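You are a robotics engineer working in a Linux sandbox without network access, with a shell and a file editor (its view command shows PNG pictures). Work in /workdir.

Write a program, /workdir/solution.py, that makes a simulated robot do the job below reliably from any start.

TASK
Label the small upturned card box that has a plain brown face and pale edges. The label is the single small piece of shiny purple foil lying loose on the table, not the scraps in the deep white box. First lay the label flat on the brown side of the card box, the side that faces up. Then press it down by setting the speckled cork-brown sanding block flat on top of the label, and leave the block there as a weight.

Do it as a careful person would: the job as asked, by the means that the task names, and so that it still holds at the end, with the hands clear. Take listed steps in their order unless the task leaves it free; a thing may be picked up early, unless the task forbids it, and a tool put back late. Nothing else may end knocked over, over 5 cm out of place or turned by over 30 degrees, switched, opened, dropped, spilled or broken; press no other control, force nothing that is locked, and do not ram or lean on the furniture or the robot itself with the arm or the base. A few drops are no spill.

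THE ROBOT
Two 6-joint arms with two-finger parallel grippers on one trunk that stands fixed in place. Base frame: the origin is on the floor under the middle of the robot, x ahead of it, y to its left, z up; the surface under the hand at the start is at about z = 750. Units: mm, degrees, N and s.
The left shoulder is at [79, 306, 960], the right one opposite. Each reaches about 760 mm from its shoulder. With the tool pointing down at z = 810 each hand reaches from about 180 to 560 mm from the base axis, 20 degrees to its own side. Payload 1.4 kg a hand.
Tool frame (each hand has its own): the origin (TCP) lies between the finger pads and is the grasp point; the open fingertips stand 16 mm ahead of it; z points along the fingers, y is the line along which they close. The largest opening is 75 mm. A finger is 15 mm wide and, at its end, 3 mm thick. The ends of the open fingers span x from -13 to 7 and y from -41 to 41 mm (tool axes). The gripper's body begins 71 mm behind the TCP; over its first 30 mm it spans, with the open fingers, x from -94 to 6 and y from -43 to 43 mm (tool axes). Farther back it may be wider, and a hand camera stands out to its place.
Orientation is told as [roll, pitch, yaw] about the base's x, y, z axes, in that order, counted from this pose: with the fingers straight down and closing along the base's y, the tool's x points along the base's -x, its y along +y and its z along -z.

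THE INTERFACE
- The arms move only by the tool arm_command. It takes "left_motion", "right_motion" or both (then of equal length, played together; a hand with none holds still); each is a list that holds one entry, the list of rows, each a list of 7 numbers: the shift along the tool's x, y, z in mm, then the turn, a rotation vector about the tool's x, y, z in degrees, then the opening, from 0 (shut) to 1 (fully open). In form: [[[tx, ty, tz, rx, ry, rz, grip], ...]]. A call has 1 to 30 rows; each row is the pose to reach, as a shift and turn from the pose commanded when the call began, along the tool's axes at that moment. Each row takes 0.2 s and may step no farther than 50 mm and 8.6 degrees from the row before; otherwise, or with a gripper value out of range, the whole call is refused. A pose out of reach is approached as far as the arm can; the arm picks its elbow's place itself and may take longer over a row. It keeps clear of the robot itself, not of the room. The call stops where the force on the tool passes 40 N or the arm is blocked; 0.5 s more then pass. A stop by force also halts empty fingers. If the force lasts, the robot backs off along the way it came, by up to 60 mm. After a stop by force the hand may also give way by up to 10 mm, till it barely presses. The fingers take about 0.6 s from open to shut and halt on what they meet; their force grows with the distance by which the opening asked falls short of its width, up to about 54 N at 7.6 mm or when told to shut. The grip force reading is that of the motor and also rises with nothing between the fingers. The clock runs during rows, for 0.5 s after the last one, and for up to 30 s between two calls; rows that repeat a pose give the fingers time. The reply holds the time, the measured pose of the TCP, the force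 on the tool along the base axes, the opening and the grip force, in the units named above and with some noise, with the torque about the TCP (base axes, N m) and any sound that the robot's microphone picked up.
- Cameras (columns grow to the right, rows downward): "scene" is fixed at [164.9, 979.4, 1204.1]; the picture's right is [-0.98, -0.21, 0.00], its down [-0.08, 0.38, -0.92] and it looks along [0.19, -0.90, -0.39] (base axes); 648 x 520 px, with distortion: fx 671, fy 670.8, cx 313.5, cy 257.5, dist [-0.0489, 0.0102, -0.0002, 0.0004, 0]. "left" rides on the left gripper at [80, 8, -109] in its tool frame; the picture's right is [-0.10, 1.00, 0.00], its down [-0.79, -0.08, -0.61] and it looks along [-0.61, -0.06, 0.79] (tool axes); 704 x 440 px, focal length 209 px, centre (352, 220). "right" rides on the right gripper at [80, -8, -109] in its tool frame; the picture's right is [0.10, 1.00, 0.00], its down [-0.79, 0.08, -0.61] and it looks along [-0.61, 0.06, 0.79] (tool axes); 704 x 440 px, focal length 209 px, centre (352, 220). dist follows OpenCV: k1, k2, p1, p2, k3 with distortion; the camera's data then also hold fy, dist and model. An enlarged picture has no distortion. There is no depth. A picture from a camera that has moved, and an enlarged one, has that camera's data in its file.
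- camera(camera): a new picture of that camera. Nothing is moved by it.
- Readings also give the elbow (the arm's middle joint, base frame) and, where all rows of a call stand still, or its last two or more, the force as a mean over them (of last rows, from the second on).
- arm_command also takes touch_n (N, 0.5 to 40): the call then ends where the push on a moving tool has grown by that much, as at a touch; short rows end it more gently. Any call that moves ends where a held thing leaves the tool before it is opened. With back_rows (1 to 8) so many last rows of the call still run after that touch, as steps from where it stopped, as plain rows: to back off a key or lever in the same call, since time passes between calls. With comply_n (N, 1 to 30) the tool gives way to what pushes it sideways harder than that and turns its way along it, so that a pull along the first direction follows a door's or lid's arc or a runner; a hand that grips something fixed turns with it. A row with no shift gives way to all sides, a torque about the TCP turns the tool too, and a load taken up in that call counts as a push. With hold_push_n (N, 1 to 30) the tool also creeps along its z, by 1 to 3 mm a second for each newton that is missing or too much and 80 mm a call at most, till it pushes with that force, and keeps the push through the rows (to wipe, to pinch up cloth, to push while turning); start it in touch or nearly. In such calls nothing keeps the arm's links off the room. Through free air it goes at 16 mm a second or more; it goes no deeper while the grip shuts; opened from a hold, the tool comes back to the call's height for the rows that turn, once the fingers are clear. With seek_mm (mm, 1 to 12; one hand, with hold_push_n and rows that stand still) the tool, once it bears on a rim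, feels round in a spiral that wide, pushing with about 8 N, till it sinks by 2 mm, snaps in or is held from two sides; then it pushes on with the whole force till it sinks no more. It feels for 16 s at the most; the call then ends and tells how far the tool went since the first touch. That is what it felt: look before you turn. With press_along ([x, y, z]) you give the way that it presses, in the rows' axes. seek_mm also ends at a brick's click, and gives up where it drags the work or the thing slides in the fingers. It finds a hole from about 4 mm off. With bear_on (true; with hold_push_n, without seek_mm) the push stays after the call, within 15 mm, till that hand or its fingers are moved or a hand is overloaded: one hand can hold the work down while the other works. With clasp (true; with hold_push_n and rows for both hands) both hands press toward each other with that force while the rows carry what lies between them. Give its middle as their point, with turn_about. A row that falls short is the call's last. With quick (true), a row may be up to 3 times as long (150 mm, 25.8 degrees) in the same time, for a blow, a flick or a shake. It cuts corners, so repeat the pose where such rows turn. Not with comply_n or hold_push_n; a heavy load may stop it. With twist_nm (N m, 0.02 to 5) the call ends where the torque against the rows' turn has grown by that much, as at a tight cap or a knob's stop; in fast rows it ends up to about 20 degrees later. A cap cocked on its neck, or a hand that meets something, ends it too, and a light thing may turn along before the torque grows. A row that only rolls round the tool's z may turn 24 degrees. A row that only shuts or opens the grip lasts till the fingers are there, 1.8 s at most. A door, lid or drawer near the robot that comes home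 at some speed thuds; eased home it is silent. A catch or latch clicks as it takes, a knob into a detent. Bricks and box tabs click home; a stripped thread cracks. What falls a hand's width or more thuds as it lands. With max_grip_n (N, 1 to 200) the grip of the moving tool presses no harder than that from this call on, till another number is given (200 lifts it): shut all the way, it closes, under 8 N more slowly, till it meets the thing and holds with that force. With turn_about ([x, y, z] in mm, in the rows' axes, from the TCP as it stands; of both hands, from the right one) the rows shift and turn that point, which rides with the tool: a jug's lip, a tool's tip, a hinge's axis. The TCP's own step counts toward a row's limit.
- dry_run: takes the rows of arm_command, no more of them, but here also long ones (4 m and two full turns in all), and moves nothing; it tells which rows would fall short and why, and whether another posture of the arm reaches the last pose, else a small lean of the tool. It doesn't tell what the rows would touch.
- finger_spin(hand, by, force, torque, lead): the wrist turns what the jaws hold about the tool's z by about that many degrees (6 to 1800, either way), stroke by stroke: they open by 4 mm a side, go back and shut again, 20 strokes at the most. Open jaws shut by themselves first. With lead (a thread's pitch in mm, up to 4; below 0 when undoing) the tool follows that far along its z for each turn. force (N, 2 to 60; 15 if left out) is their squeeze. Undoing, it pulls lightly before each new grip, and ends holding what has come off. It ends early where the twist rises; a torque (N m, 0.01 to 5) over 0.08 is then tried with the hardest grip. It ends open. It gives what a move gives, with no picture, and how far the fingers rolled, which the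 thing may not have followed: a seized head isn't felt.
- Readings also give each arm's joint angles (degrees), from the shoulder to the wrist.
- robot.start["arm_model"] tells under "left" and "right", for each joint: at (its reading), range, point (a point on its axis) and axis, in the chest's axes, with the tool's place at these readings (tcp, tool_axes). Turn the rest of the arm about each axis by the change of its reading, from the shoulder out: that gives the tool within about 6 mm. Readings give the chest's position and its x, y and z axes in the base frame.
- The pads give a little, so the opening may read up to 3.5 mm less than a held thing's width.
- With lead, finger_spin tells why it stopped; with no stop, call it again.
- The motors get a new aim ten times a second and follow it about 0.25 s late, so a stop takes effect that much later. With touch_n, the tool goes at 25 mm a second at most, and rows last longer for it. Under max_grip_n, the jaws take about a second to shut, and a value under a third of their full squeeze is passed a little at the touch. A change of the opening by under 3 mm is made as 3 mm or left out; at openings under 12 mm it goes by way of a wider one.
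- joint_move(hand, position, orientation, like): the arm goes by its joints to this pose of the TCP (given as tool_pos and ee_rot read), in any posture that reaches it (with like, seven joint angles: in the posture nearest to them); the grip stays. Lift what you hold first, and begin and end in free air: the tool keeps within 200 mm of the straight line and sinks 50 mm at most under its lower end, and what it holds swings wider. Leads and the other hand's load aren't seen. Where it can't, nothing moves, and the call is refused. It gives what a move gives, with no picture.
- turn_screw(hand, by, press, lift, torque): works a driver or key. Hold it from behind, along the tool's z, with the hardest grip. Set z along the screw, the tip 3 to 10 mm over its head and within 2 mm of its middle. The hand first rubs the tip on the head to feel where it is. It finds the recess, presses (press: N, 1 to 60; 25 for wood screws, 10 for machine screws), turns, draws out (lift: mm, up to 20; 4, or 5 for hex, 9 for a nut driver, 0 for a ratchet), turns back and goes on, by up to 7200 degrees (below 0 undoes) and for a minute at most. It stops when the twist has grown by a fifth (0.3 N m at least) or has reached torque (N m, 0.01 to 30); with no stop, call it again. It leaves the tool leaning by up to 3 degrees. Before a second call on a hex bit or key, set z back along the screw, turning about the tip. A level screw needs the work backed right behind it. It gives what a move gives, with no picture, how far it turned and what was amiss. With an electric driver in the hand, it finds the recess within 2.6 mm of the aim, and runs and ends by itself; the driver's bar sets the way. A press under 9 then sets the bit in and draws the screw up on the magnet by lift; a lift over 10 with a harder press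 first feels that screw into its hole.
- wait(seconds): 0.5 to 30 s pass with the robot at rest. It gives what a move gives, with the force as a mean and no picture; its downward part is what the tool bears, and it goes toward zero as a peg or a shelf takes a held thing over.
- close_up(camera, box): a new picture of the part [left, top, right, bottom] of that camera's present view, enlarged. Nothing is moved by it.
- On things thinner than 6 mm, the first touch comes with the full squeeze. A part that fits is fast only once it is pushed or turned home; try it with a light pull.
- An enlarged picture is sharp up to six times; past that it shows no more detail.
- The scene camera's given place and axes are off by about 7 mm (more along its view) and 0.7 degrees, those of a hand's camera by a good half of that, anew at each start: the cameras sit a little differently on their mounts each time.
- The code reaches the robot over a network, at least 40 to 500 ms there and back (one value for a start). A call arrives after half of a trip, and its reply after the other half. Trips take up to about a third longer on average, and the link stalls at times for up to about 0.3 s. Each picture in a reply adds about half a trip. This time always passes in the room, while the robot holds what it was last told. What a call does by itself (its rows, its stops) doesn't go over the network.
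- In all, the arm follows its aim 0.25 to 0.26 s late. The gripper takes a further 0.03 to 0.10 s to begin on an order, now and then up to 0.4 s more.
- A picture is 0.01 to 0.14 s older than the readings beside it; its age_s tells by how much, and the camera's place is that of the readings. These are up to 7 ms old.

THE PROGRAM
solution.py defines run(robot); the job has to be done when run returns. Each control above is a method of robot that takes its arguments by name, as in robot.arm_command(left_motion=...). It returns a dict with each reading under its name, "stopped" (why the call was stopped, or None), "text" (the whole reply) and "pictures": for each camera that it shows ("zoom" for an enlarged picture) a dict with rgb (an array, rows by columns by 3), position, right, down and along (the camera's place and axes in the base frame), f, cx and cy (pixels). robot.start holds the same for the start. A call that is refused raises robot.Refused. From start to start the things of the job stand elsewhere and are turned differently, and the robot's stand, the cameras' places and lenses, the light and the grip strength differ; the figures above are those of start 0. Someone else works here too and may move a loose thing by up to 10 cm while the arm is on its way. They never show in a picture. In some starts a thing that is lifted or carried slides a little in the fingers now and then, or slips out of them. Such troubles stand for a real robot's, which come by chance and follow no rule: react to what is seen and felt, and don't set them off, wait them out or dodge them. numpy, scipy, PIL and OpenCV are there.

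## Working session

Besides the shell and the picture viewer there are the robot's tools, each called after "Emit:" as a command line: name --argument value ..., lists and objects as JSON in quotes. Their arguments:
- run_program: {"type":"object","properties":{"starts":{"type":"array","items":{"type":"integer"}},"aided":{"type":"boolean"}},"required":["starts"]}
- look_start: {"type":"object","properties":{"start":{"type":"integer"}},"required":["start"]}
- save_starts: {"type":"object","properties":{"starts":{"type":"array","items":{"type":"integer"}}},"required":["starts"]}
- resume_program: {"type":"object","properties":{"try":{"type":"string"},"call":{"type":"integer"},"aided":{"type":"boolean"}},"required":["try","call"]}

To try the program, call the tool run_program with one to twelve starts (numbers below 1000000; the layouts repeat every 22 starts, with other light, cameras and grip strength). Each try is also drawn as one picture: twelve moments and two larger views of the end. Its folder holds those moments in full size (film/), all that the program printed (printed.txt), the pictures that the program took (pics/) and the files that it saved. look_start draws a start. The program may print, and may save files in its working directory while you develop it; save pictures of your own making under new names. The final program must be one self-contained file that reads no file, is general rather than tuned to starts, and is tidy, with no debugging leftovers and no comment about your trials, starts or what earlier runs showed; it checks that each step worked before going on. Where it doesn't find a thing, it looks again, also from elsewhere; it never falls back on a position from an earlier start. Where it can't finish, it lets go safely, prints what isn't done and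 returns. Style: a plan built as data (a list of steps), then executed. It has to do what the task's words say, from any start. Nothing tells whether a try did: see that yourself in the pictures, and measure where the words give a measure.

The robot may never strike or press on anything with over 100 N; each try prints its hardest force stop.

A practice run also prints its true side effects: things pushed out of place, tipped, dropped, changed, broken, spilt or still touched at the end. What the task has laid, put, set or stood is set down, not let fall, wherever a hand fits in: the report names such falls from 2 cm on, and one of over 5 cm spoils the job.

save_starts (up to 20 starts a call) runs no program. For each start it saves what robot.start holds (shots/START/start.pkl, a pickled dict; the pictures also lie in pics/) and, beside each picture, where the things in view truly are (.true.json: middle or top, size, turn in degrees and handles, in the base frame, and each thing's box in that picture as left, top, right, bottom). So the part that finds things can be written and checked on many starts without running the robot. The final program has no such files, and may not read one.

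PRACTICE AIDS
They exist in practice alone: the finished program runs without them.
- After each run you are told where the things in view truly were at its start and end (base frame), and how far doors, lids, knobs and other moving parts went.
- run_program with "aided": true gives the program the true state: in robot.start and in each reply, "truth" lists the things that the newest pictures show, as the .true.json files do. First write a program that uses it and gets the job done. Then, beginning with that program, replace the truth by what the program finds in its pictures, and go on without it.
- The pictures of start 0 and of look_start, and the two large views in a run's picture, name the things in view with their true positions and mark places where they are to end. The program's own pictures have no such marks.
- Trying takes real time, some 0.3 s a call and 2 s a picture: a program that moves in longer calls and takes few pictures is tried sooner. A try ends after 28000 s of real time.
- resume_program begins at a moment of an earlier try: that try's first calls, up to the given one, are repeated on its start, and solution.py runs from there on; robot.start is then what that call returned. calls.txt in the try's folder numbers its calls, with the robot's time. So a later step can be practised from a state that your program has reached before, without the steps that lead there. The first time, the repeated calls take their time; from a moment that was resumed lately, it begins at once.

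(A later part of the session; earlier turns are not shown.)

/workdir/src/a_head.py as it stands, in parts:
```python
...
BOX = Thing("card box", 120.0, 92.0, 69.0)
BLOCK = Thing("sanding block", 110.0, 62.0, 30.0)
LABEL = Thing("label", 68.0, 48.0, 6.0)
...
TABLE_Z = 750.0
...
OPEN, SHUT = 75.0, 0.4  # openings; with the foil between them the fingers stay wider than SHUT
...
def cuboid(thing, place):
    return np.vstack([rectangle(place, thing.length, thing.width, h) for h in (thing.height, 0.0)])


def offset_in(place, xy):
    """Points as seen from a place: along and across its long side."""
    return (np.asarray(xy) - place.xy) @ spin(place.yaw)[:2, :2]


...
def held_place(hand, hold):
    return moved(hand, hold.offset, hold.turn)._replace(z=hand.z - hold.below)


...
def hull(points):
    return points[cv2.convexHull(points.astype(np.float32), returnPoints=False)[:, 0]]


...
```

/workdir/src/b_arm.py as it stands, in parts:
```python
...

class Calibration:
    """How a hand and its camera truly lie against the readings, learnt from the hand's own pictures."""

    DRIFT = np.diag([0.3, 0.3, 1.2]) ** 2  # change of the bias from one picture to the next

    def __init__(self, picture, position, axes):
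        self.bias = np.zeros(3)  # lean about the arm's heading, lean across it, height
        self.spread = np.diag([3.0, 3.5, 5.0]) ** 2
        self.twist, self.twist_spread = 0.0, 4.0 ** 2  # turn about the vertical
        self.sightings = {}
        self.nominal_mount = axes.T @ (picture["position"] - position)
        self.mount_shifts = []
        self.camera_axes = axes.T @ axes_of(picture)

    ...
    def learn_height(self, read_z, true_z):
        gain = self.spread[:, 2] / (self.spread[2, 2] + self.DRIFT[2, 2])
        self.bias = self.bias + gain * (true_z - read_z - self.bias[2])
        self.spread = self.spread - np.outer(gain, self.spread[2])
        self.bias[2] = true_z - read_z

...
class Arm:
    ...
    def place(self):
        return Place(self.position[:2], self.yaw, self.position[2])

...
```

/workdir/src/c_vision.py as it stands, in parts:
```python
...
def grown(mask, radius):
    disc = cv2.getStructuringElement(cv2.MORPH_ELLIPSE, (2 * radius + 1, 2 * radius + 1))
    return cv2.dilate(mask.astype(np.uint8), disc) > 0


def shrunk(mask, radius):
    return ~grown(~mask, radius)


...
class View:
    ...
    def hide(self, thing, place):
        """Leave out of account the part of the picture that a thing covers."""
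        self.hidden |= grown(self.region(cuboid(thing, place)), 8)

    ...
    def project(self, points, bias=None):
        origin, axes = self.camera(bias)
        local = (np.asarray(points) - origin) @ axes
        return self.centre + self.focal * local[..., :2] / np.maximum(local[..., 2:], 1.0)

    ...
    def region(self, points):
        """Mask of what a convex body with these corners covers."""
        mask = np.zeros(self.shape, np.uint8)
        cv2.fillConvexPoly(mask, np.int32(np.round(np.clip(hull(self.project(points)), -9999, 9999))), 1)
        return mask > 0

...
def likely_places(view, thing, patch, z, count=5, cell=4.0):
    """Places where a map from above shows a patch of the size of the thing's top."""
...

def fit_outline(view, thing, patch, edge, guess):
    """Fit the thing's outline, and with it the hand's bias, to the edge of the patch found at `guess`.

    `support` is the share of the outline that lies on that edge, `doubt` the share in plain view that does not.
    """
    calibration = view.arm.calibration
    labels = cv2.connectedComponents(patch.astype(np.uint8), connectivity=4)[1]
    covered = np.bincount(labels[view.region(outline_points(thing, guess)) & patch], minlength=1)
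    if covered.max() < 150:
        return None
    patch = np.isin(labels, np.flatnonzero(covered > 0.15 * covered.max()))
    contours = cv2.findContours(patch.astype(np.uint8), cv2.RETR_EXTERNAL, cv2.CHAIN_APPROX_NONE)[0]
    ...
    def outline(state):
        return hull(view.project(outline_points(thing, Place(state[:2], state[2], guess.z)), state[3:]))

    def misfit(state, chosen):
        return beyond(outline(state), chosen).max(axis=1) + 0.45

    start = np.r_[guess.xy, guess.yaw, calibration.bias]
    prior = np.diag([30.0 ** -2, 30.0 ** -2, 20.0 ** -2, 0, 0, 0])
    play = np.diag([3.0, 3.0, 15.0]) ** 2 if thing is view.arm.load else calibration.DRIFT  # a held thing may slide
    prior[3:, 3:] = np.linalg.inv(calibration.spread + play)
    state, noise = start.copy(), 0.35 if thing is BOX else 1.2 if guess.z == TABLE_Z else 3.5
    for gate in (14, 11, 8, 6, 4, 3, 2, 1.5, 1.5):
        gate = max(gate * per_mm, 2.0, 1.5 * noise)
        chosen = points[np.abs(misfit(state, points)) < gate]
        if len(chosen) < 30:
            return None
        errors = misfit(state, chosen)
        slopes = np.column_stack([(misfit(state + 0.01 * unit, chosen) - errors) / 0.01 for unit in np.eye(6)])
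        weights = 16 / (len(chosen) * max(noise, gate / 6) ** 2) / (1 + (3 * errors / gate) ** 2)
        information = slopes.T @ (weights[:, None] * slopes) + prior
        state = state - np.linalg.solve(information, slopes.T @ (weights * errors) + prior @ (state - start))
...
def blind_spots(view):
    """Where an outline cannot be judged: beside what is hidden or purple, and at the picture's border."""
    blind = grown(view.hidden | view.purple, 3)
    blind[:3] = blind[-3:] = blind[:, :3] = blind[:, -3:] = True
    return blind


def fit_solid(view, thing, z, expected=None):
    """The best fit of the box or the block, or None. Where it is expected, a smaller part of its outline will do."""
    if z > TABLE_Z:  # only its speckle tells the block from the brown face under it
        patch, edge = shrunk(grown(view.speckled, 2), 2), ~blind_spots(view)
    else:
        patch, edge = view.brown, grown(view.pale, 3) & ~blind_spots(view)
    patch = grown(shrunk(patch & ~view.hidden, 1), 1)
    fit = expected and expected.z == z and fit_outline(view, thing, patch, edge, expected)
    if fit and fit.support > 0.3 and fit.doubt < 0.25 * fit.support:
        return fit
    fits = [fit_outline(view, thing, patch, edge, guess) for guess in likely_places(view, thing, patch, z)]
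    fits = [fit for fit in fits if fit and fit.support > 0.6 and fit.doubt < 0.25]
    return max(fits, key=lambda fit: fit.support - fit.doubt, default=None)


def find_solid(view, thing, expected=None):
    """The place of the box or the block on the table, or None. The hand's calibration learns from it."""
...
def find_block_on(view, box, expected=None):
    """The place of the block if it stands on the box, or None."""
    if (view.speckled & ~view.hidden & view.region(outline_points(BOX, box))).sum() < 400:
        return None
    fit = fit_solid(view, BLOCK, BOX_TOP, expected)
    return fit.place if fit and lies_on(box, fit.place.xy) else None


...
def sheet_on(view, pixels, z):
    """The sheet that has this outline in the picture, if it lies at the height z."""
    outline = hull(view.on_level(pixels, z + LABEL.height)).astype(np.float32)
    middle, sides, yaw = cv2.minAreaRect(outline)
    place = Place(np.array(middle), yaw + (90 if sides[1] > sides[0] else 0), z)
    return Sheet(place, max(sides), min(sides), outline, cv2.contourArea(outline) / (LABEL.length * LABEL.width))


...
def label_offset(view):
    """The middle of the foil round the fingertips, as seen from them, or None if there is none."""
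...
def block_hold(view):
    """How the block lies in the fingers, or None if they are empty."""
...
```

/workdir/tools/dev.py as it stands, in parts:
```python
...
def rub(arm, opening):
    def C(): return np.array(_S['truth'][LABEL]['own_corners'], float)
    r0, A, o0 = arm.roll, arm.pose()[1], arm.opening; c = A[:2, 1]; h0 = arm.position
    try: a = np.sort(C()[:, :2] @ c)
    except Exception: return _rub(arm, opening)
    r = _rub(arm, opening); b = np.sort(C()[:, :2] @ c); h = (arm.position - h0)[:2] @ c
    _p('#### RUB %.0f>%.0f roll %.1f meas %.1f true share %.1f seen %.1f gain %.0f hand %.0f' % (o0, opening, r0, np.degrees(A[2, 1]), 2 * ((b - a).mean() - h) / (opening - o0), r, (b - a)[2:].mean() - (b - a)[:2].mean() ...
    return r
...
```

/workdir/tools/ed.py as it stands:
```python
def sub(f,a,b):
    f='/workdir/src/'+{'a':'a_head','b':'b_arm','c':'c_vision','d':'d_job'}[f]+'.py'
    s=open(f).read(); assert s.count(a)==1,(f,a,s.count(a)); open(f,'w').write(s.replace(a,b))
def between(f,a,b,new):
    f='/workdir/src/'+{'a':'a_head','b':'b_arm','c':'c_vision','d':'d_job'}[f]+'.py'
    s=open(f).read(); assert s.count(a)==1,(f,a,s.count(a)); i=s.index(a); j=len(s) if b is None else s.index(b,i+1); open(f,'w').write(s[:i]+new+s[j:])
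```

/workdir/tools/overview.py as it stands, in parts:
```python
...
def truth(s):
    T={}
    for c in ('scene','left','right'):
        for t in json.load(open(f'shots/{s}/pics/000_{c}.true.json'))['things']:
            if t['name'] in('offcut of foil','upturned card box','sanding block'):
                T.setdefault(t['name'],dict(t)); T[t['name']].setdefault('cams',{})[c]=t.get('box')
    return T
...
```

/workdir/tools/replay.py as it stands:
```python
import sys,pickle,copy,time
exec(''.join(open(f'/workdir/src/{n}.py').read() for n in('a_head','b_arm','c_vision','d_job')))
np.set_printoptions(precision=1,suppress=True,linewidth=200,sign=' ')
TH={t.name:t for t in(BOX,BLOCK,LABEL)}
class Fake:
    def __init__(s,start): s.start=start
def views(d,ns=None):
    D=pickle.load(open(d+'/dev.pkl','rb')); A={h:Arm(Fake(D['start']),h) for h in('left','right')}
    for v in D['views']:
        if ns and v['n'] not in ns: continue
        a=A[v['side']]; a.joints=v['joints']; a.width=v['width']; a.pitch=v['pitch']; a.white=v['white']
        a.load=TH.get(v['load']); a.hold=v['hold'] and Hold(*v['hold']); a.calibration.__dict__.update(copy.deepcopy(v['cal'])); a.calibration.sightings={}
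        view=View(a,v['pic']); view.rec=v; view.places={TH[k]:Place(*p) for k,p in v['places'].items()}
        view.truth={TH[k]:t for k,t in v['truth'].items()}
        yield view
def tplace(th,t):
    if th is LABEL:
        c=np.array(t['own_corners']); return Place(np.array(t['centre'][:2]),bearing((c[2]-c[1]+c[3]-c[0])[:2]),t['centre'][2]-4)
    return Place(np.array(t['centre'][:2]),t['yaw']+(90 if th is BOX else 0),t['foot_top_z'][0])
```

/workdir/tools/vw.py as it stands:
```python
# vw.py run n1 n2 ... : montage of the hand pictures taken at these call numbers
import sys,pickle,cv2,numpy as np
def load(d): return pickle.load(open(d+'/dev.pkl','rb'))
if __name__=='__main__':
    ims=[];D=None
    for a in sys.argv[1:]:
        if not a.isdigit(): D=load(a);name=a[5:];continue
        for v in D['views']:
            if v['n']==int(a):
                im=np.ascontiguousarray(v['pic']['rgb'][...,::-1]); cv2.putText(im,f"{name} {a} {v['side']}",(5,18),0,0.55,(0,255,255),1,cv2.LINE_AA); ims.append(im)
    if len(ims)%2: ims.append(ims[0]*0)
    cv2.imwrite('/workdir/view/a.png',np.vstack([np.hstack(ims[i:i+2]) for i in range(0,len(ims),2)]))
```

View /workdir/view/a.png

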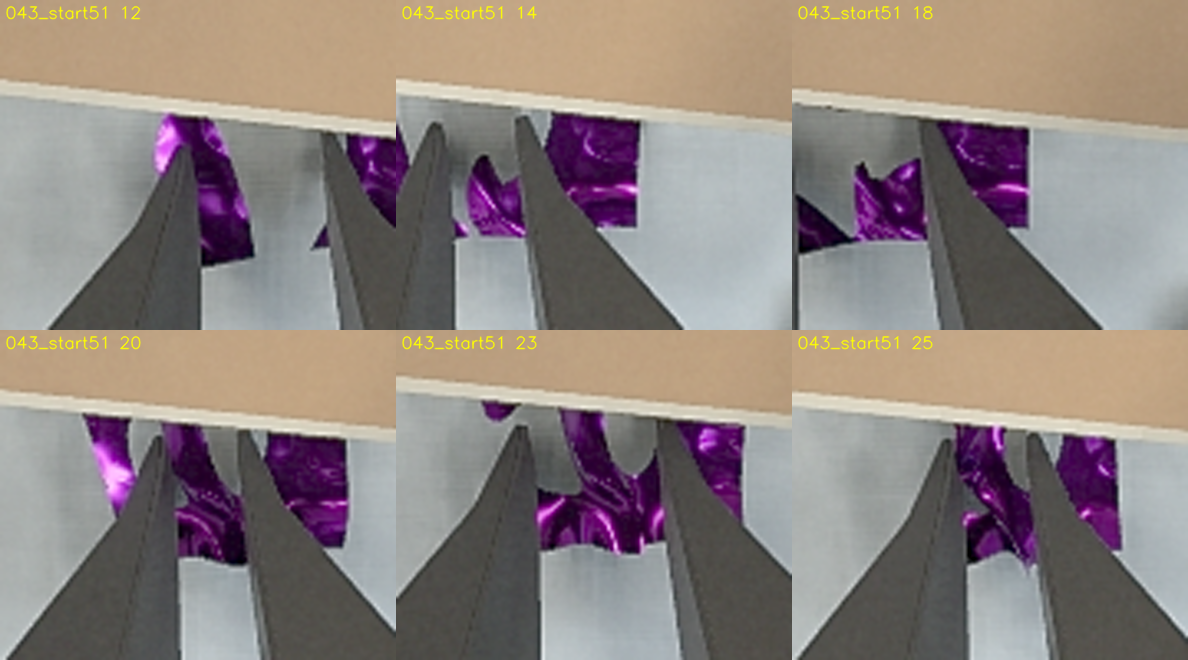

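```bash
cd /workdir; python3 - <<'E'
import sys; sys.path.insert(0,'tools')
from replay import *
for v in views('runs/043_start50',[75,77,81,85]):
    print(v.rec['n'],{k.name:(p.xy,round(p.yaw),p.z) for k,p in v.places.items()})
    st=find_block_on(v,v.places[BOX],v.places.get(BLOCK)); print('  stacked',st)
    print('  ',find_solid(v,BOX,v.places[BOX])); print('  ',find_solid(v,BLOCK,v.places.get(BLOCK)))
E
grep -h RUB runs/043*/dev.txt | grep -E ">16|>0 " | sed -E 's/ z\[[^]]*\]//; s/#### //; s/true share/t/; s/foil\[[^]]*\]//' | cut -c1-110
```

```text
75 {'card box': (array([ 333.5,  189.2]), 167, 750.0), 'sanding block': (array([ 342.8, -148.4]), 166, 750.0), 'label': (array([ 323.4,  188.4]), 170, 819.0)}
  stacked None
   Place(xy=array([ 334.5,  199.4]), yaw=np.float64(169.15116522658687), z=750.0)
   None
77 {'card box': (array([ 330.6,  199. ]), 170, 750.0), 'sanding block': (array([ 342.8, -148.4]), 166, 750.0), 'label': (array([ 323.2,  196.1]), 3, 819.0)}
  stacked None
   Place(xy=array([ 331.3,  197.1]), yaw=np.float64(169.78976008643627), z=750.0)
   None
81 {'card box': (array([ 331.3,  197.1]), 170, 750.0), 'label': (array([ 324.,  194.]), 1, 819.0)}
  stacked None
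   Place(xy=array([ 332. ,  190.6]), yaw=np.float64(167.16837977053825), z=750.0)
   Place(xy=array([ 344.6, -142.6]), yaw=np.float64(166.4464364230549), z=750.0)
85 {'card box': (array([ 332. ,  190.6]), 167, 750.0), 'label': (array([ 322.6,  189.3]), 171, 819.0), 'sanding block': (array([ 349.8, -142.4]), 167, 750.0)}
  stacked None
   Place(xy=array([ 330.5,  198.5]), yaw=np.float64(169.97027506710114), z=750.0)
   None
 14  24.5 RUB 28>16 roll -0.6 meas -0.6 t 0.0 seen -0.0 gain -12 hand 1  L59/50 W49/48 y26 o0.88
 17  27.0 RUB 16>0 roll -0.6 meas -0.6 t 0.0 seen 0.1 gain -12 hand 1  L40/44 W43/47 y21 o0.63
 14  26.1 RUB 28>16 roll -0.6 meas -0.5 t -0.2 seen -0.4 gain -9 hand 1  L57/56 W48/41 y30 o0.92
 17  29.1 RUB 16>0 roll -0.6 meas -0.4 t -0.2 seen -0.2 gain -12 hand 1  L47/41 W49/46 y20 o0.73
 14  21.5 RUB 28>16 roll -0.6 meas -1.0 t -0.2 seen 1.0 gain -13 hand -1  L56/52 W49/40 y33 o0.85
 19  26.3 RUB 28>16 roll -0.1 meas -0.6 t -0.5 seen -0.4 gain -8 hand -1  L60/55 W49/40 y32 o0.92
 22  29.0 RUB 16>0 roll -0.1 meas -0.6 t -0.2 seen -0.2 gain -12 hand 1  L46/44 W48/44 y29 o0.77
 14  20.3 RUB 28>16 roll -0.6 meas -0.9 t -0.8 seen 0.3 gain -5 hand -1  L59/63 W48/47 y32 o1.00
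 17  27.4 RUB 16>0 roll -0.6 meas -0.9 t -0.3 seen 0.0 gain -18 hand 0  L44/41 W47/47 y31 o0.72
 14  20.1 RUB 28>16 roll -0.6 meas -0.6 t 0.4 seen 1.0 gain -1 hand 1  L67/64 W49/37 y31 o1.00
 20  30.5 RUB 28>16 roll -0.0 meas -0.0 t -0.2 seen 1.0 gain -14 hand -0  L51/50 W47/39 y32 o0.80
 25  35.0 RUB 28>16 roll 0.5 meas 0.4 t -0.1 seen -0.6 gain -11 hand -2  L44/40 W46/42 y31 o0.64
 30  39.8 RUB 28>16 roll 0.3 meas 0.5 t -0.4 seen -0.1 gain -15 hand -2  L33/24 W48/44 y32 o0.51
 33  41.6 RUB 16>0 roll 0.3 meas 0.3 t 0.4 seen -0.1 gain -5 hand 0  L28/19 W44/42 y29 o0.38
 14  22.8 RUB 28>16 roll -0.6 meas -0.7 t -0.3 seen 0.7 gain -16 hand -0  L52/49 W46/40 y29 o0.84
 19  27.4 RUB 28>16 roll -0.2 meas 0.1 t -0.2 seen -0.2 gain -8 hand -2  L54/53 W49/43 y30 o0.84
 22  29.9 RUB 16>0 roll -0.2 meas -0.4 t -0.2 seen -0.2 gain -10 hand 1  L47/40 W48/42 y24 o0.67
 14  27.7 RUB 28>16 roll -0.6 meas -0.7 t -0.5 seen 0.5 gain -8 hand 0  L59/56 W49/47 y28 o0.97
 17  35.8 RUB 16>0 roll -0.6 meas -0.4 t -0.2 seen -0.2 gain -10 hand 0  L51/45 W49/38 y30 o0.76
```

```bash
cd /workdir; PYTHONPATH=tools python3 - <<'E'
from ed import *
between('c','def label_offset(view):','def block_hold(','''def label_extent(view):
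    """The least and the greatest offset of the foil round the fingertips, as seen from them; None if there is none."""
    hand = view.arm.place
    near = view.region(cuboid(LABEL._replace(length=100.0, width=110.0), hand))
    pixels = np.argwhere(view.purple & near)[:, ::-1]
    if len(pixels) < 100:
        return None
    outline = offset_in(hand, sheet_on(view, hull(pixels).astype(float), hand.z).outline)
    return np.array([outline.min(axis=0), outline.max(axis=0)])


def label_hold(view):
    """How the label lies between the fingertips, or None if it is not there."""
    extent = label_extent(view)
    return None if extent is None or view.arm.width < SHUT else view.arm.hold._replace(offset=extent.mean(axis=0))


''')
E
python3 - <<'E'
import sys,re,glob; sys.path.insert(0,'/workdir/tools')
from replay import *
for d in sorted(glob.glob('/workdir/runs/04[23]*')):
    T=open(d+'/dev.txt').read().split('\n')
    i=next(k for k,l in enumerate(T) if 'RUB 28>16' in l); l=T[i]; n=int(l.split()[0])
    lk=[x for x in T[:i] if 'LOOK' in x][-1]; L0=float(re.search(r'len(\d+)',lk)[1])
    for v in views(d,[n]):
        e=label_extent(v); mid=offset_in(v.arm.place,v.places[LABEL].xy)[1]
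        print(d[-11:],'len0',L0,'now %.0f'%np.ptp(e[:,1]),'share %.1f'%(2*(e[:,1].mean()-mid)/-12),re.search(r'share (\S+)',l)[1],re.search(r'gain \S+',l)[0],re.search(r'L\d+/\d+',l)[0])
for v in views('/workdir/runs/043_start50',[75]):
    patch=grown(shrunk(v.brown&~v.hidden,1),1); edge=grown(v.pale,3)&~blind_spots(v)
    for g in [v.places[BLOCK],*likely_places(v,BLOCK,patch,TABLE_Z)]:
        f=fit_outline(v,BLOCK,patch,edge,g); print(g,f and (f.place,f.bias,f.support,f.doubt))
    print(v.arm.calibration.bias, np.sqrt(np.diag(v.arm.calibration.spread)))
    print(fit_solid(v,BLOCK,TABLE_Z,v.places[BLOCK]))
    f=fit_solid(v,BOX,TABLE_Z,v.places[BOX]); print(f)
E
```

```text
042_start30 len0 70.0 now 58 share -0.6 -0.2 gain -11 L55/55
042_start35 len0 70.0 now 61 share -0.5 -0.0 gain -9 L55/59
042_start45 len0 70.0 now 66 share 0.3 0.4 gain -2 L65/62
042_start46 len0 70.0 now 54 share -0.3 0.0 gain -12 L53/55
042_start52 len0 69.0 now 67 share -1.5 -0.9 gain -1 L65/64
042_start56 len0 69.0 now 63 share -1.3 -0.4 gain -8 L65/52
043_start46 len0 70.0 now 57 share -0.5 0.0 gain -12 L59/50
043_start47 len0 69.0 now 58 share -1.0 -0.2 gain -9 L57/56
043_start49 len0 70.0 now 54 share -0.6 -0.2 gain -13 L56/52
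043_start50 len0 69.0 now 63 share -1.2 -0.8 gain -5 L59/63
043_start51 len0 70.0 now 65 share -0.1 0.4 gain -1 L67/64
043_start53 len0 70.0 now 56 share -0.6 -0.3 gain -16 L52/49
043_start54 len0 69.0 now 59 share -0.7 -0.5 gain -8 L59/56
Place(xy=array([ 342.8, -148.4]), yaw=np.float64(166.0833095241111), z=750.0) (Place(xy=array([ 352.6, -135.5]), yaw=np.float64(168.8766965924171), z=750.0), array([-1.9, -0.7,  3. ]), np.float64(0.3611111111111111), np.float64(0.6388888888888888))
Place(xy=array([ 354., -132.]), yaw=np.float64(172.5), z=750.0) (Place(xy=array([ 353.6, -129.8]), yaw=np.float64(168.68702389256882), z=750.0), array([-1.8, -0.6,  2.6]), np.float64(0.9777777777777777), np.float64(0.022222222222222223))
Place(xy=array([ 590., -264.]), yaw=np.float64(90.0), z=750.0) None
Place(xy=array([ 386.,  272.]), yaw=np.float64(75.0), z=750.0) None
Place(xy=array([ 234.,  388.]), yaw=np.float64(97.5), z=750.0) (Place(xy=array([ 230.4,  390.7]), yaw=np.float64(99.83226884164287), z=750.0), array([-1.6, -0.8,  0.1]), np.float64(0.24031007751937986), np.float64(0.29457364341085274))
Place(xy=array([ 222.,  176.]), yaw=np.float64(30.0), z=750.0) None
[-1.7 -0.8  0.1] [ 0.4  0.4  1.9]
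Fit(place=Place(xy=array([ 353.6, -129.8]), yaw=np.float64(168.68702389256882), z=750.0), bias=array([-1.8, -0.6,  2.6]), spread=array([[ 0.2,  0. , -0. ],
       [ 0. ,  0.3,  0.2],
       [-0. ,  0.2,  3.1]]), support=np.float64(0.9777777777777777), doubt=np.float64(0.022222222222222223))
Fit(place=Place(xy=array([ 334.5,  199.4]), yaw=np.float64(169.15116522658687), z=750.0), bias=array([-1.3, -1.2, -2.2]), spread=array([[ 0. ,  0. , -0.2],
       [ 0. ,  0.1,  0.1],
       [-0.2,  0.1,  1.9]]), support=np.float64(0.8680555555555556), doubt=np.float64(0.1111111111111111))
```

```bash
cd /workdir; python3 - <<'E'
import sys,re,glob; sys.path.insert(0,'/workdir/tools')
from replay import *
ims=[]
for v in views('/workdir/runs/043_start50',[75,77,85]):
    find_solid(v,BOX,v.places[BOX]); print(v.arm.calibration.bias, np.sqrt(np.diag(v.arm.calibration.spread)))
    patch=grown(shrunk(v.brown&~v.hidden,1),1); edge=grown(v.pale,3)&~blind_spots(v)
    im=np.ascontiguousarray(v.rec['pic']['rgb'][...,::-1]); im=cv2.resize(im,None,fx=3,fy=3,interpolation=cv2.INTER_CUBIC)
    for g in [v.places[BLOCK],*list(likely_places(v,BLOCK,patch,TABLE_Z))[:1]]:
        f=fit_outline(v,BLOCK,patch,edge,g); print(g.xy,g.yaw,f and (f.place.xy,round(f.place.yaw),f.bias,round(f.support,2),round(f.doubt,2)))
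    P=v.project(cuboid(BLOCK,f.place),f.bias); cv2.polylines(im,[np.int32(hull(P)*3+1)],True,(0,0,255),1)
    x,y=np.int32(P.mean(0)*3); y=max(y,230); ims.append(im[y-230:y+230,x-230:x+230])
cv2.imwrite('view/a.png',np.hstack(ims))
E
```

```text
[-1.3 -1.2 -2.2] [ 0.2  0.3  1.4]
[ 342.8 -148.4] 166.0833095241111 (array([ 352.3, -139.4]), 169, array([-1.3, -1.2, -1.9]), np.float64(0.26), np.float64(0.74))
[ 350. -132.] 172.5 (array([ 354.5, -128.6]), 169, array([-1.3, -1.2, -2.1]), np.float64(0.55), np.float64(0.45))
[-1.3 -1.4 -2.6] [ 0.2  0.2  1.2]
[ 342.8 -148.4] 166.0833095241111 (array([ 353.3, -141.9]), 169, array([-1.3, -1.4, -2.6]), np.float64(0.19), np.float64(0.77))
[ 354. -132.] 172.5 (array([ 355.6, -130. ]), 169, array([-1.3, -1.4, -2.3]), np.float64(0.68), np.float64(0.32))
[-1.2 -1.4 -3.4] [ 0.2  0.2  1.2]
[ 349.8 -142.4] 167.24107845938298 (array([ 354.8, -128.5]), 169, array([-1.2, -1.4, -3.3]), np.float64(0.53), np.float64(0.47))
[ 354. -132.] 172.5 (array([ 354.8, -128.5]), 169, array([-1.2, -1.4, -3.3]), np.float64(0.54), np.float64(0.46))
```

View /workdir/view/a.png

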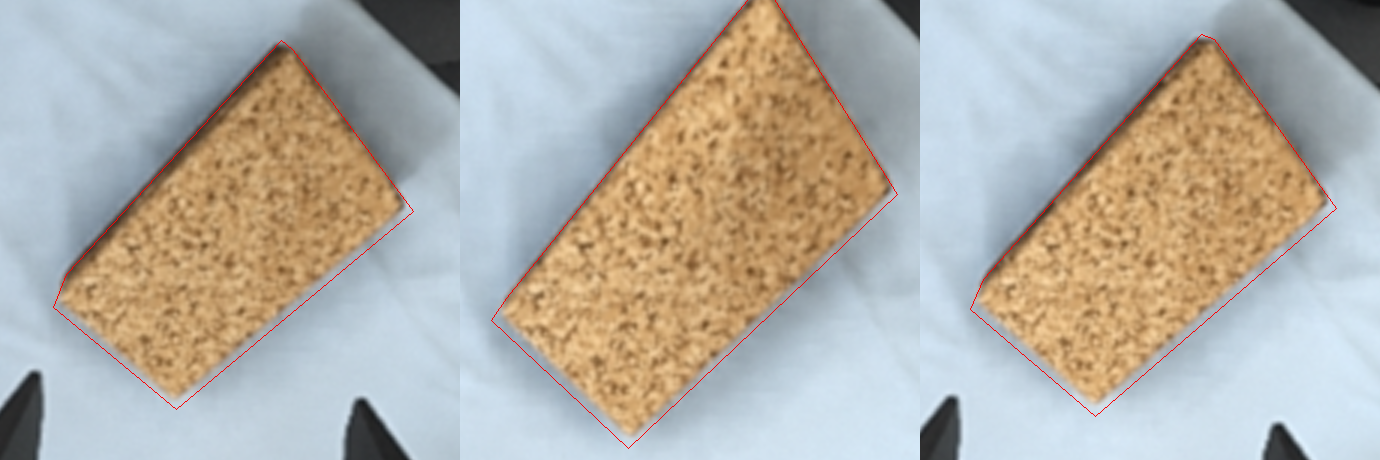

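```bash
cd /workdir; cat > tools/blockfit.py <<'E'
import sys,glob; sys.path.insert(0,'/workdir/tools')
from replay import *
from multiprocessing import Pool
def one(d):
    R=[]
    try: V=views(d)
    except Exception: return R
    cnt={'left':0,'right':0}
    for v in V:
        t=v.truth.get(BLOCK)
        if not t or v.arm.load is BLOCK or abs(t['foot_top_z'][0]-750)>2: continue
        p=tplace(BLOCK,t); hand=v.arm.place
        o=offset_in(hand,p.xy)
        if not (-110<o[0]<30 and abs(o[1])<60): continue
        cnt[v.arm.side]+=1
        if cnt[v.arm.side]>4: continue
        if v.arm.load is not None: v.hide(v.arm.load,held_place(v.arm.place,v.arm.hold))
        find_solid(v,BOX,v.places.get(BOX))
        f=fit_solid(v,BLOCK,TABLE_Z,v.places.get(BLOCK))
        R.append((d[-11:],v.rec['n'],v.arm.side[0],hand.z,*( (f.support,f.doubt,*offset_in(hand,f.place.xy)-o,f.bias[2]-v.arm.calibration.bias[2]) if f else (np.nan,)*5)))
    return R
if __name__=='__main__':
    ds=[d for g in sys.argv[1:] for d in sorted(glob.glob(g)) if glob.glob(d+'/dev.pkl')]
    R=sum(Pool(2).map(one,ds),[])
    A=np.array([r[3:] for r in R]); miss=np.isnan(A[:,1])
    print(len(R),'missed',[r[:3] for r,m in zip(R,miss) if m])
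    for name,k in(('high',A[:,0]>830),('low',A[:,0]<=830)):
        B=A[k&~miss]; print(name,len(B),'support pct',np.percentile(B[:,1],[0,5,25,50]).round(2).tolist(),'doubt',np.percentile(B[:,2],[50,75,95,100]).round(2).tolist(),'err sd',B[:,3:5].std(0).round(2).tolist(),'dz %.2f sd %.2f'%(B[:,5].mean(),B[:,5].std()))
E
time python3 tools/blockfit.py 'runs/03[2789]*' 'runs/043*'
```

```text
125 missed [('032_start30', 95, 'l'), ('037_start42', 127, 'l'), ('037_start42', 132, 'l'), ('037_start42', 135, 'l'), ('038_start34', 135, 'l'), ('043_start50', 75, 'r'), ('043_start50', 77, 'r'), ('043_start50', 85, 'r'), ('043_start50', 87, 'r')]
high 66 support pct [0.64, 0.9, 0.96, 1.0] doubt [0.0, 0.0, 0.01, 0.02] err sd [4.1, 5.55] dz 0.93 sd 1.19
low 50 support pct [0.62, 0.88, 1.0, 1.0] doubt [0.0, 0.0, 0.01, 0.03] err sd [4.61, 6.79] dz 0.53 sd 0.74
real	0m44.077s
user	1m12.968s
sys	0m5.230s
```

```bash
cd /workdir; PYTHONPATH=tools python3 - <<'E'
from ed import *
sub('c','def fit_outline(view, thing, patch, edge, guess):','def fit_outline(view, thing, patch, edge, guess, play):')
sub('c','''    `support` is the share''','''    `play` is how far the bias may have changed since it was learnt: lean about and across the heading, height.
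    `support` is the share''')
sub('c','''    play = np.diag([3.0, 3.0, 15.0]) ** 2 if thing is view.arm.load else calibration.DRIFT  # a held thing may slide
    prior[3:, 3:] = np.linalg.inv(calibration.spread + play)
''','''    prior[3:, 3:] = np.linalg.inv(calibration.spread + np.diag(play) ** 2)
''')
sub('c','gate = max(gate * per_mm, 2.0, 1.5 * noise)','gate = max(gate * per_mm, 2.0, min(3 * noise, 5.0))')
sub('c','''    fit = expected and expected.z == z and fit_outline(view, thing, patch, edge, expected)
    if fit and fit.support > 0.3 and fit.doubt < 0.25 * fit.support:
        return fit
    fits = [fit_outline(view, thing, patch, edge, guess) for guess in likely_places(view, thing, patch, z)]
    fits = [fit for fit in fits if fit and fit.support > 0.6 and fit.doubt < 0.25]
    return max(fits, key=lambda fit: fit.support - fit.doubt, default=None)
''','''    plays = [SLIDING] if thing is view.arm.load else [DRIFT, JUMP]
    fit = expected and expected.z == z and fit_outline(view, thing, patch, edge, expected, plays[0])
    if fit and fit.support > 0.3 and fit.doubt < 0.25 * fit.support:
        return fit
    guesses = list(likely_places(view, thing, patch, z))
    for play in plays:
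        fits = [fit_outline(view, thing, patch, edge, guess, play) for guess in guesses]
        fits = [fit for fit in fits if fit and fit.support > 0.6 and fit.doubt < 0.25]
        if fits:
            return max(fits, key=lambda fit: fit.support - fit.doubt)
    return None
''')
sub('b','''    DRIFT = np.diag([0.3, 0.3, 1.2]) ** 2  # change of the bias from one picture to the next

''','')
sub('b','self.spread[2, 2] + self.DRIFT[2, 2]','self.spread[2, 2] + DRIFT[2] ** 2')
sub('b','''class Calibration:''','''# How far a hand's bias may change between two pictures: mostly, at worst, and as it seems when its load slides.
DRIFT, JUMP, SLIDING = (0.3, 0.3, 1.2), (1.0, 1.0, 4.0), (3.0, 3.0, 15.0)


class Calibration:''')
E
time python3 tools/blockfit.py 'runs/03[2789]*' 'runs/043*'; python3 tools/vw.py runs/032_start30 95 runs/037_start42 127 132 runs/038_start34 135
```

```text
125 missed [('032_start30', 95, 'l'), ('038_start34', 135, 'l')]
high 72 support pct [0.67, 0.85, 0.96, 1.0] doubt [0.0, 0.0, 0.04, 0.2] err sd [3.95, 5.63] dz 1.26 sd 1.55
low 51 support pct [0.62, 0.88, 1.0, 1.0] doubt [0.0, 0.0, 0.01, 0.03] err sd [4.56, 6.79] dz 0.84 sd 1.76
real	0m47.766s
user	1m21.882s
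sys	0m4.665s
```

View /workdir/view/a.png

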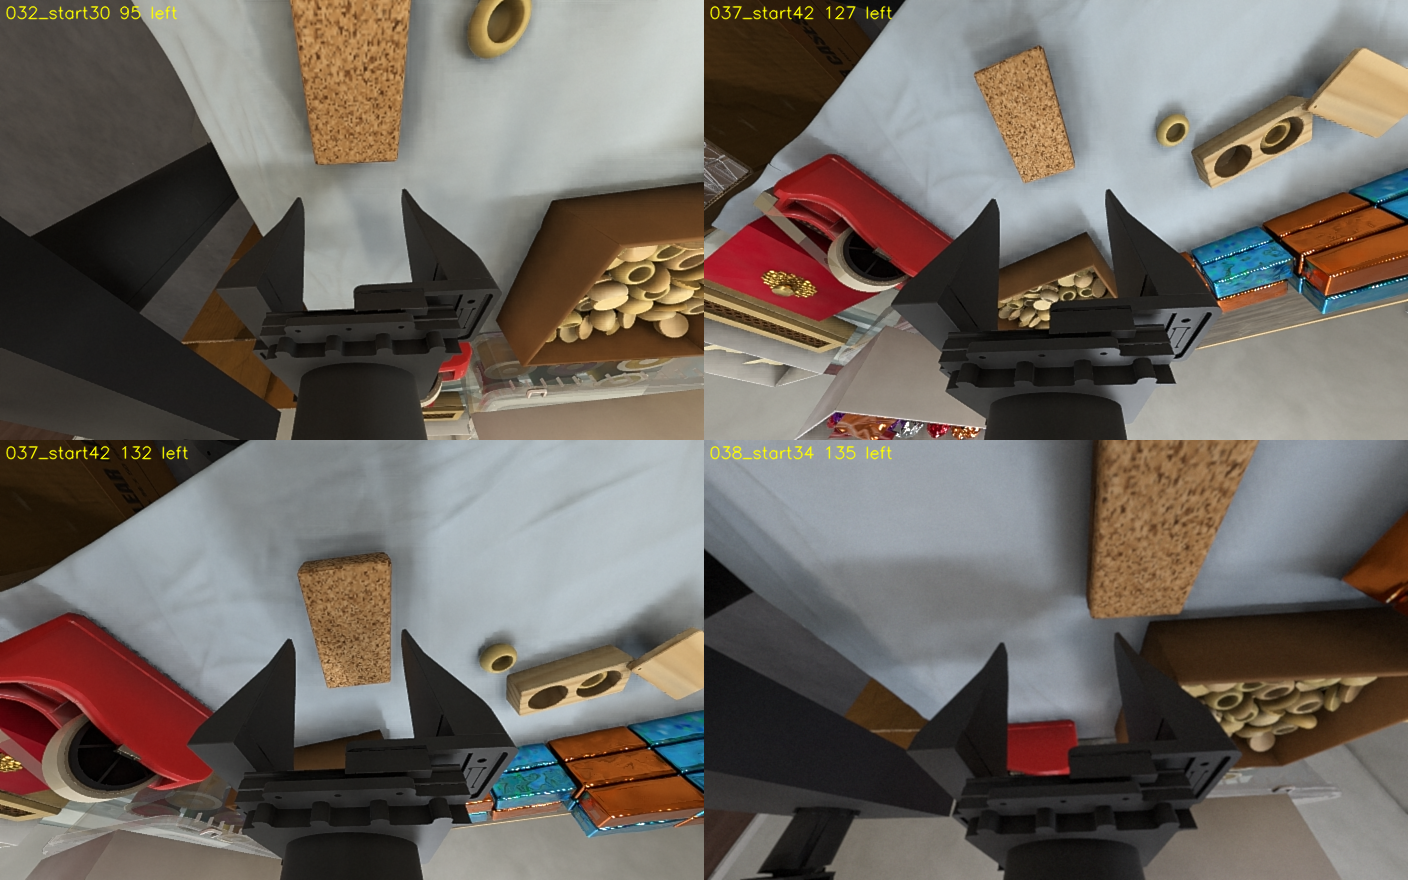

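```bash
cd /workdir; n=$(grep -n "===== bring the block" runs/043_start46/dev.txt | head -1 | cut -d: -f1); sed -n "$n,\$p" runs/043_start46/dev.txt | grep -vE "step z| grip |withdrawn" | sed -E 's/ sd .*//; s/ err.*sand\[/ sand[/; s/ err.*//; s/ foil.*//; s/ ft.*//; s/ labe\[.*\| b/ b/' | cut -c1-110 | grep -vE "975\. " | head -70
```

```text
163 327.4 ===== bring the block within reach
165 335.4 l move [ 260.  340.  975.] y-0 p0 v36
166 339.3 r move [447.2 -97.3 864. ] y32 p0 v36
167 339.3 r LOOK  card[-4.9  7.6  0.9] sand[-0.1 -2.   0.5] b [-2.5 -1.9  9.2]
167 339.3 ===== pick up the block
169 345.7 r move [ 260. -330.  975.] y0 p0 v36
170 350.1 l move [ 436.9   45.8  864. ] y-41 p0 v36
171 350.1 l LOOK  sand[ -3.5 -14.3   1.1]  | b [-0.4  1.1  1.5]
171 350.1 ####!!!!! pick up the block Setback('the left hand cannot get at the sanding block')
171 350.1 ===== bring the block within reach
173 356.5 l move [ 260.  340.  975.] y-0 p0 v36
174 360.4 r move [448.4 -88.1 864. ] y32 p0 v36
175 360.4 r LOOK  card[-4.6  8.6  0.9] sand[-0.1 -1.9  0.4] b [-2.7 -1.8  9.6]
175 360.4 ===== pick up the block
177 367.0 r move [ 260. -330.  975.] y0 p0 v36
178 371.3 l move [ 436.9   45.9  864. ] y-41 p0 v36
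179 371.3 l LOOK  sand[ -2.8 -15.    0.8]  | b [-0.4  1.   2.1]
179 371.3 ####!!!!! pick up the block Setback('the left hand cannot get at the sanding block')
179 371.3 ===== bring the block within reach
181 377.7 l move [ 260.  340.  975.] y-0 p0 v36
182 381.6 r move [449.  -88.8 864. ] y32 p0 v36
183 381.6 r LOOK  sand[ 0.4 -2.1  0.4] b [-2.7 -1.8  9.3]
184 384.1 r move [448.5 -84.9 864. ] y33 p0 v36
185 384.1 r LOOK  sand[ 0.2 -2.1  0.6] b [-2.7 -1.9  9. ]
186 386.5 r move [440.9 -64.9 864. ] y46 p0 v36
187 388.5 r move [447.4 -46.  794. ] y45 p0 v22
188 388.5 r LOOK  card[-3.7 21.7  0.3] sand[-1.1 -2.2  0.5] b [-1.8 -1.6  6.1]
189 392.1 r move [446.1 -46.1 760. ] y46 p0 v5
191 396.6 r move [446.2 -46.3 781.1] y46 p0 v5 sand[448.0, -42.0, 778.0] y-135.0
192 399.2 r move [434.9 -75.5 875.1] y45 p0 v22 sand[437.0, -68.0, 862.0] y-135.0
193 399.2 r LOOK  card[ -0.3 -13.8  -0.6] b [-3.  -1.1  5.2]
194 401.1 r move [433.8 -77.3 887.3] y45 p0 v22 sand[436.0, -70.0, 878.0] y-135.0
195 405.3 r move [ 240. -120.  950.] y45 p0 v22 sand[241.0, -112.0, 943.0] y-135.0
196 405.3 r LOOK   | b [-3.  -1.1  5.2]
197 409.2 r move [ 330. -240.  950.] y13 p0 v22 sand[333.0, -237.0, 941.0] y-167.0
198 409.2 r LOOK  card[-15.8   8.6   0.8] b [-1.  -1.   5.6]
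199 414.9 r move [344.9  -0.  883.4] y-0 p0 v22 sand[351.0, 3.0, 872.0] y178.0
200 418.5 r move [344.9  -0.  799.4] y-0 p0 v10 sand[349.0, 3.0, 789.0] y178.0
201 418.5 r LOOK   | b [-1.  -1.   5.6]
202 421.0 r move [344.5  -0.  786.9] y-0 p0 v5 sand[348.0, 2.0, 775.0] y178.0
211 433.0 r move [344.3  -1.  813.4] y-0 p0 v5
212 434.8 r move [343.7  -2.1 864. ] y0 p0 v22
214 439.2 r move [ 367.4   18.   864. ] y46 p0 v36
215 439.2 r LOOK  sand[-2.7 -6.5  1.1]  | b [-1.  -1.1  4.2]
215 439.2 ===== pick up the block
217 446.2 r move [ 260. -330.  975.] y0 p0 v36
218 450.7 l move [362.4 -22.8 864. ] y-47 p0 v36
219 450.7 l LOOK  sand[ -4.9 -11.7  -1.5]  | b [-0.3  1.1  2.7]
220 454.5 l move [339.1  -9.6 864. ] y-3 p0 v36
221 456.4 l move [339.1  -9.6 794. ] y-2 p0 v22
222 456.4 l LOOK  sand[-1.4 -9.8 -1.3]  | b [-0.1  1.   2.8]
223 458.4 l move [342.6  -7.7 794. ] y-2 p0 v22
224 458.4 l LOOK  sand[-1.2 -9.1 -1.3]  | b [ 0.   0.9  2.5]
225 462.0 l move [342.8  -7.  760. ] y-2 p0 v5
227 466.6 l move [341.7  -4.9 777.8] y-2 p0 v5 sand[347.0, 5.0, 781.0] y178.0
228 469.0 l move [340.7  -3.5 871.8] y-2 p0 v22 sand[346.0, 5.0, 875.0] y178.0
229 469.0 l LOOK   | b [ 0.   0.9  2.5]
229 469.0 #### pick
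229 469.0 ===== set the block on the label
230 475.5 l move [ 317.3  318.   895. ] y-90 p0 v22 sand[315.0, 317.0, 904.0] y91.0
231 475.5 l LOOK  card[ 2.3 -4.9 -0.3] b [ 0.4  1.9  1.6]
231 475.5 ####!!!!! set the block on the label Setback('the left arm cannot get near [ 453.  335.  871.]')
232 475.5 ===== set the block on the label
233 483.5 l move [ 490.8  229.5  895. ] y10 p0 v22 sand[494.0, 231.0, 904.0] y-170.0
234 483.5 l LOOK  card[ 0.  -1.3 -0.4] b [ 0.4  1.5  0.8]
235 486.9 l move [ 440.4  335.   870.9] y9 p0 v22 sand[443.0, 335.0, 880.0] y-171.0
236 488.3 l move [ 440.4  335.   855.9] y9 p0 v10 sand[444.0, 335.0, 867.0] y-170.0
237 488.3 l LOOK  card[-0.7  0.4 -0.1]  | b [ 0.5  1.5 -0.1]
238 490.9 l move [ 442.6  335.4  839.4] y9 p0 v5 sand[445.0, 336.0, 850.0] y-171.0
248 503.9 l move [ 441.7  336.4  864.6] y9 p0 v5
```

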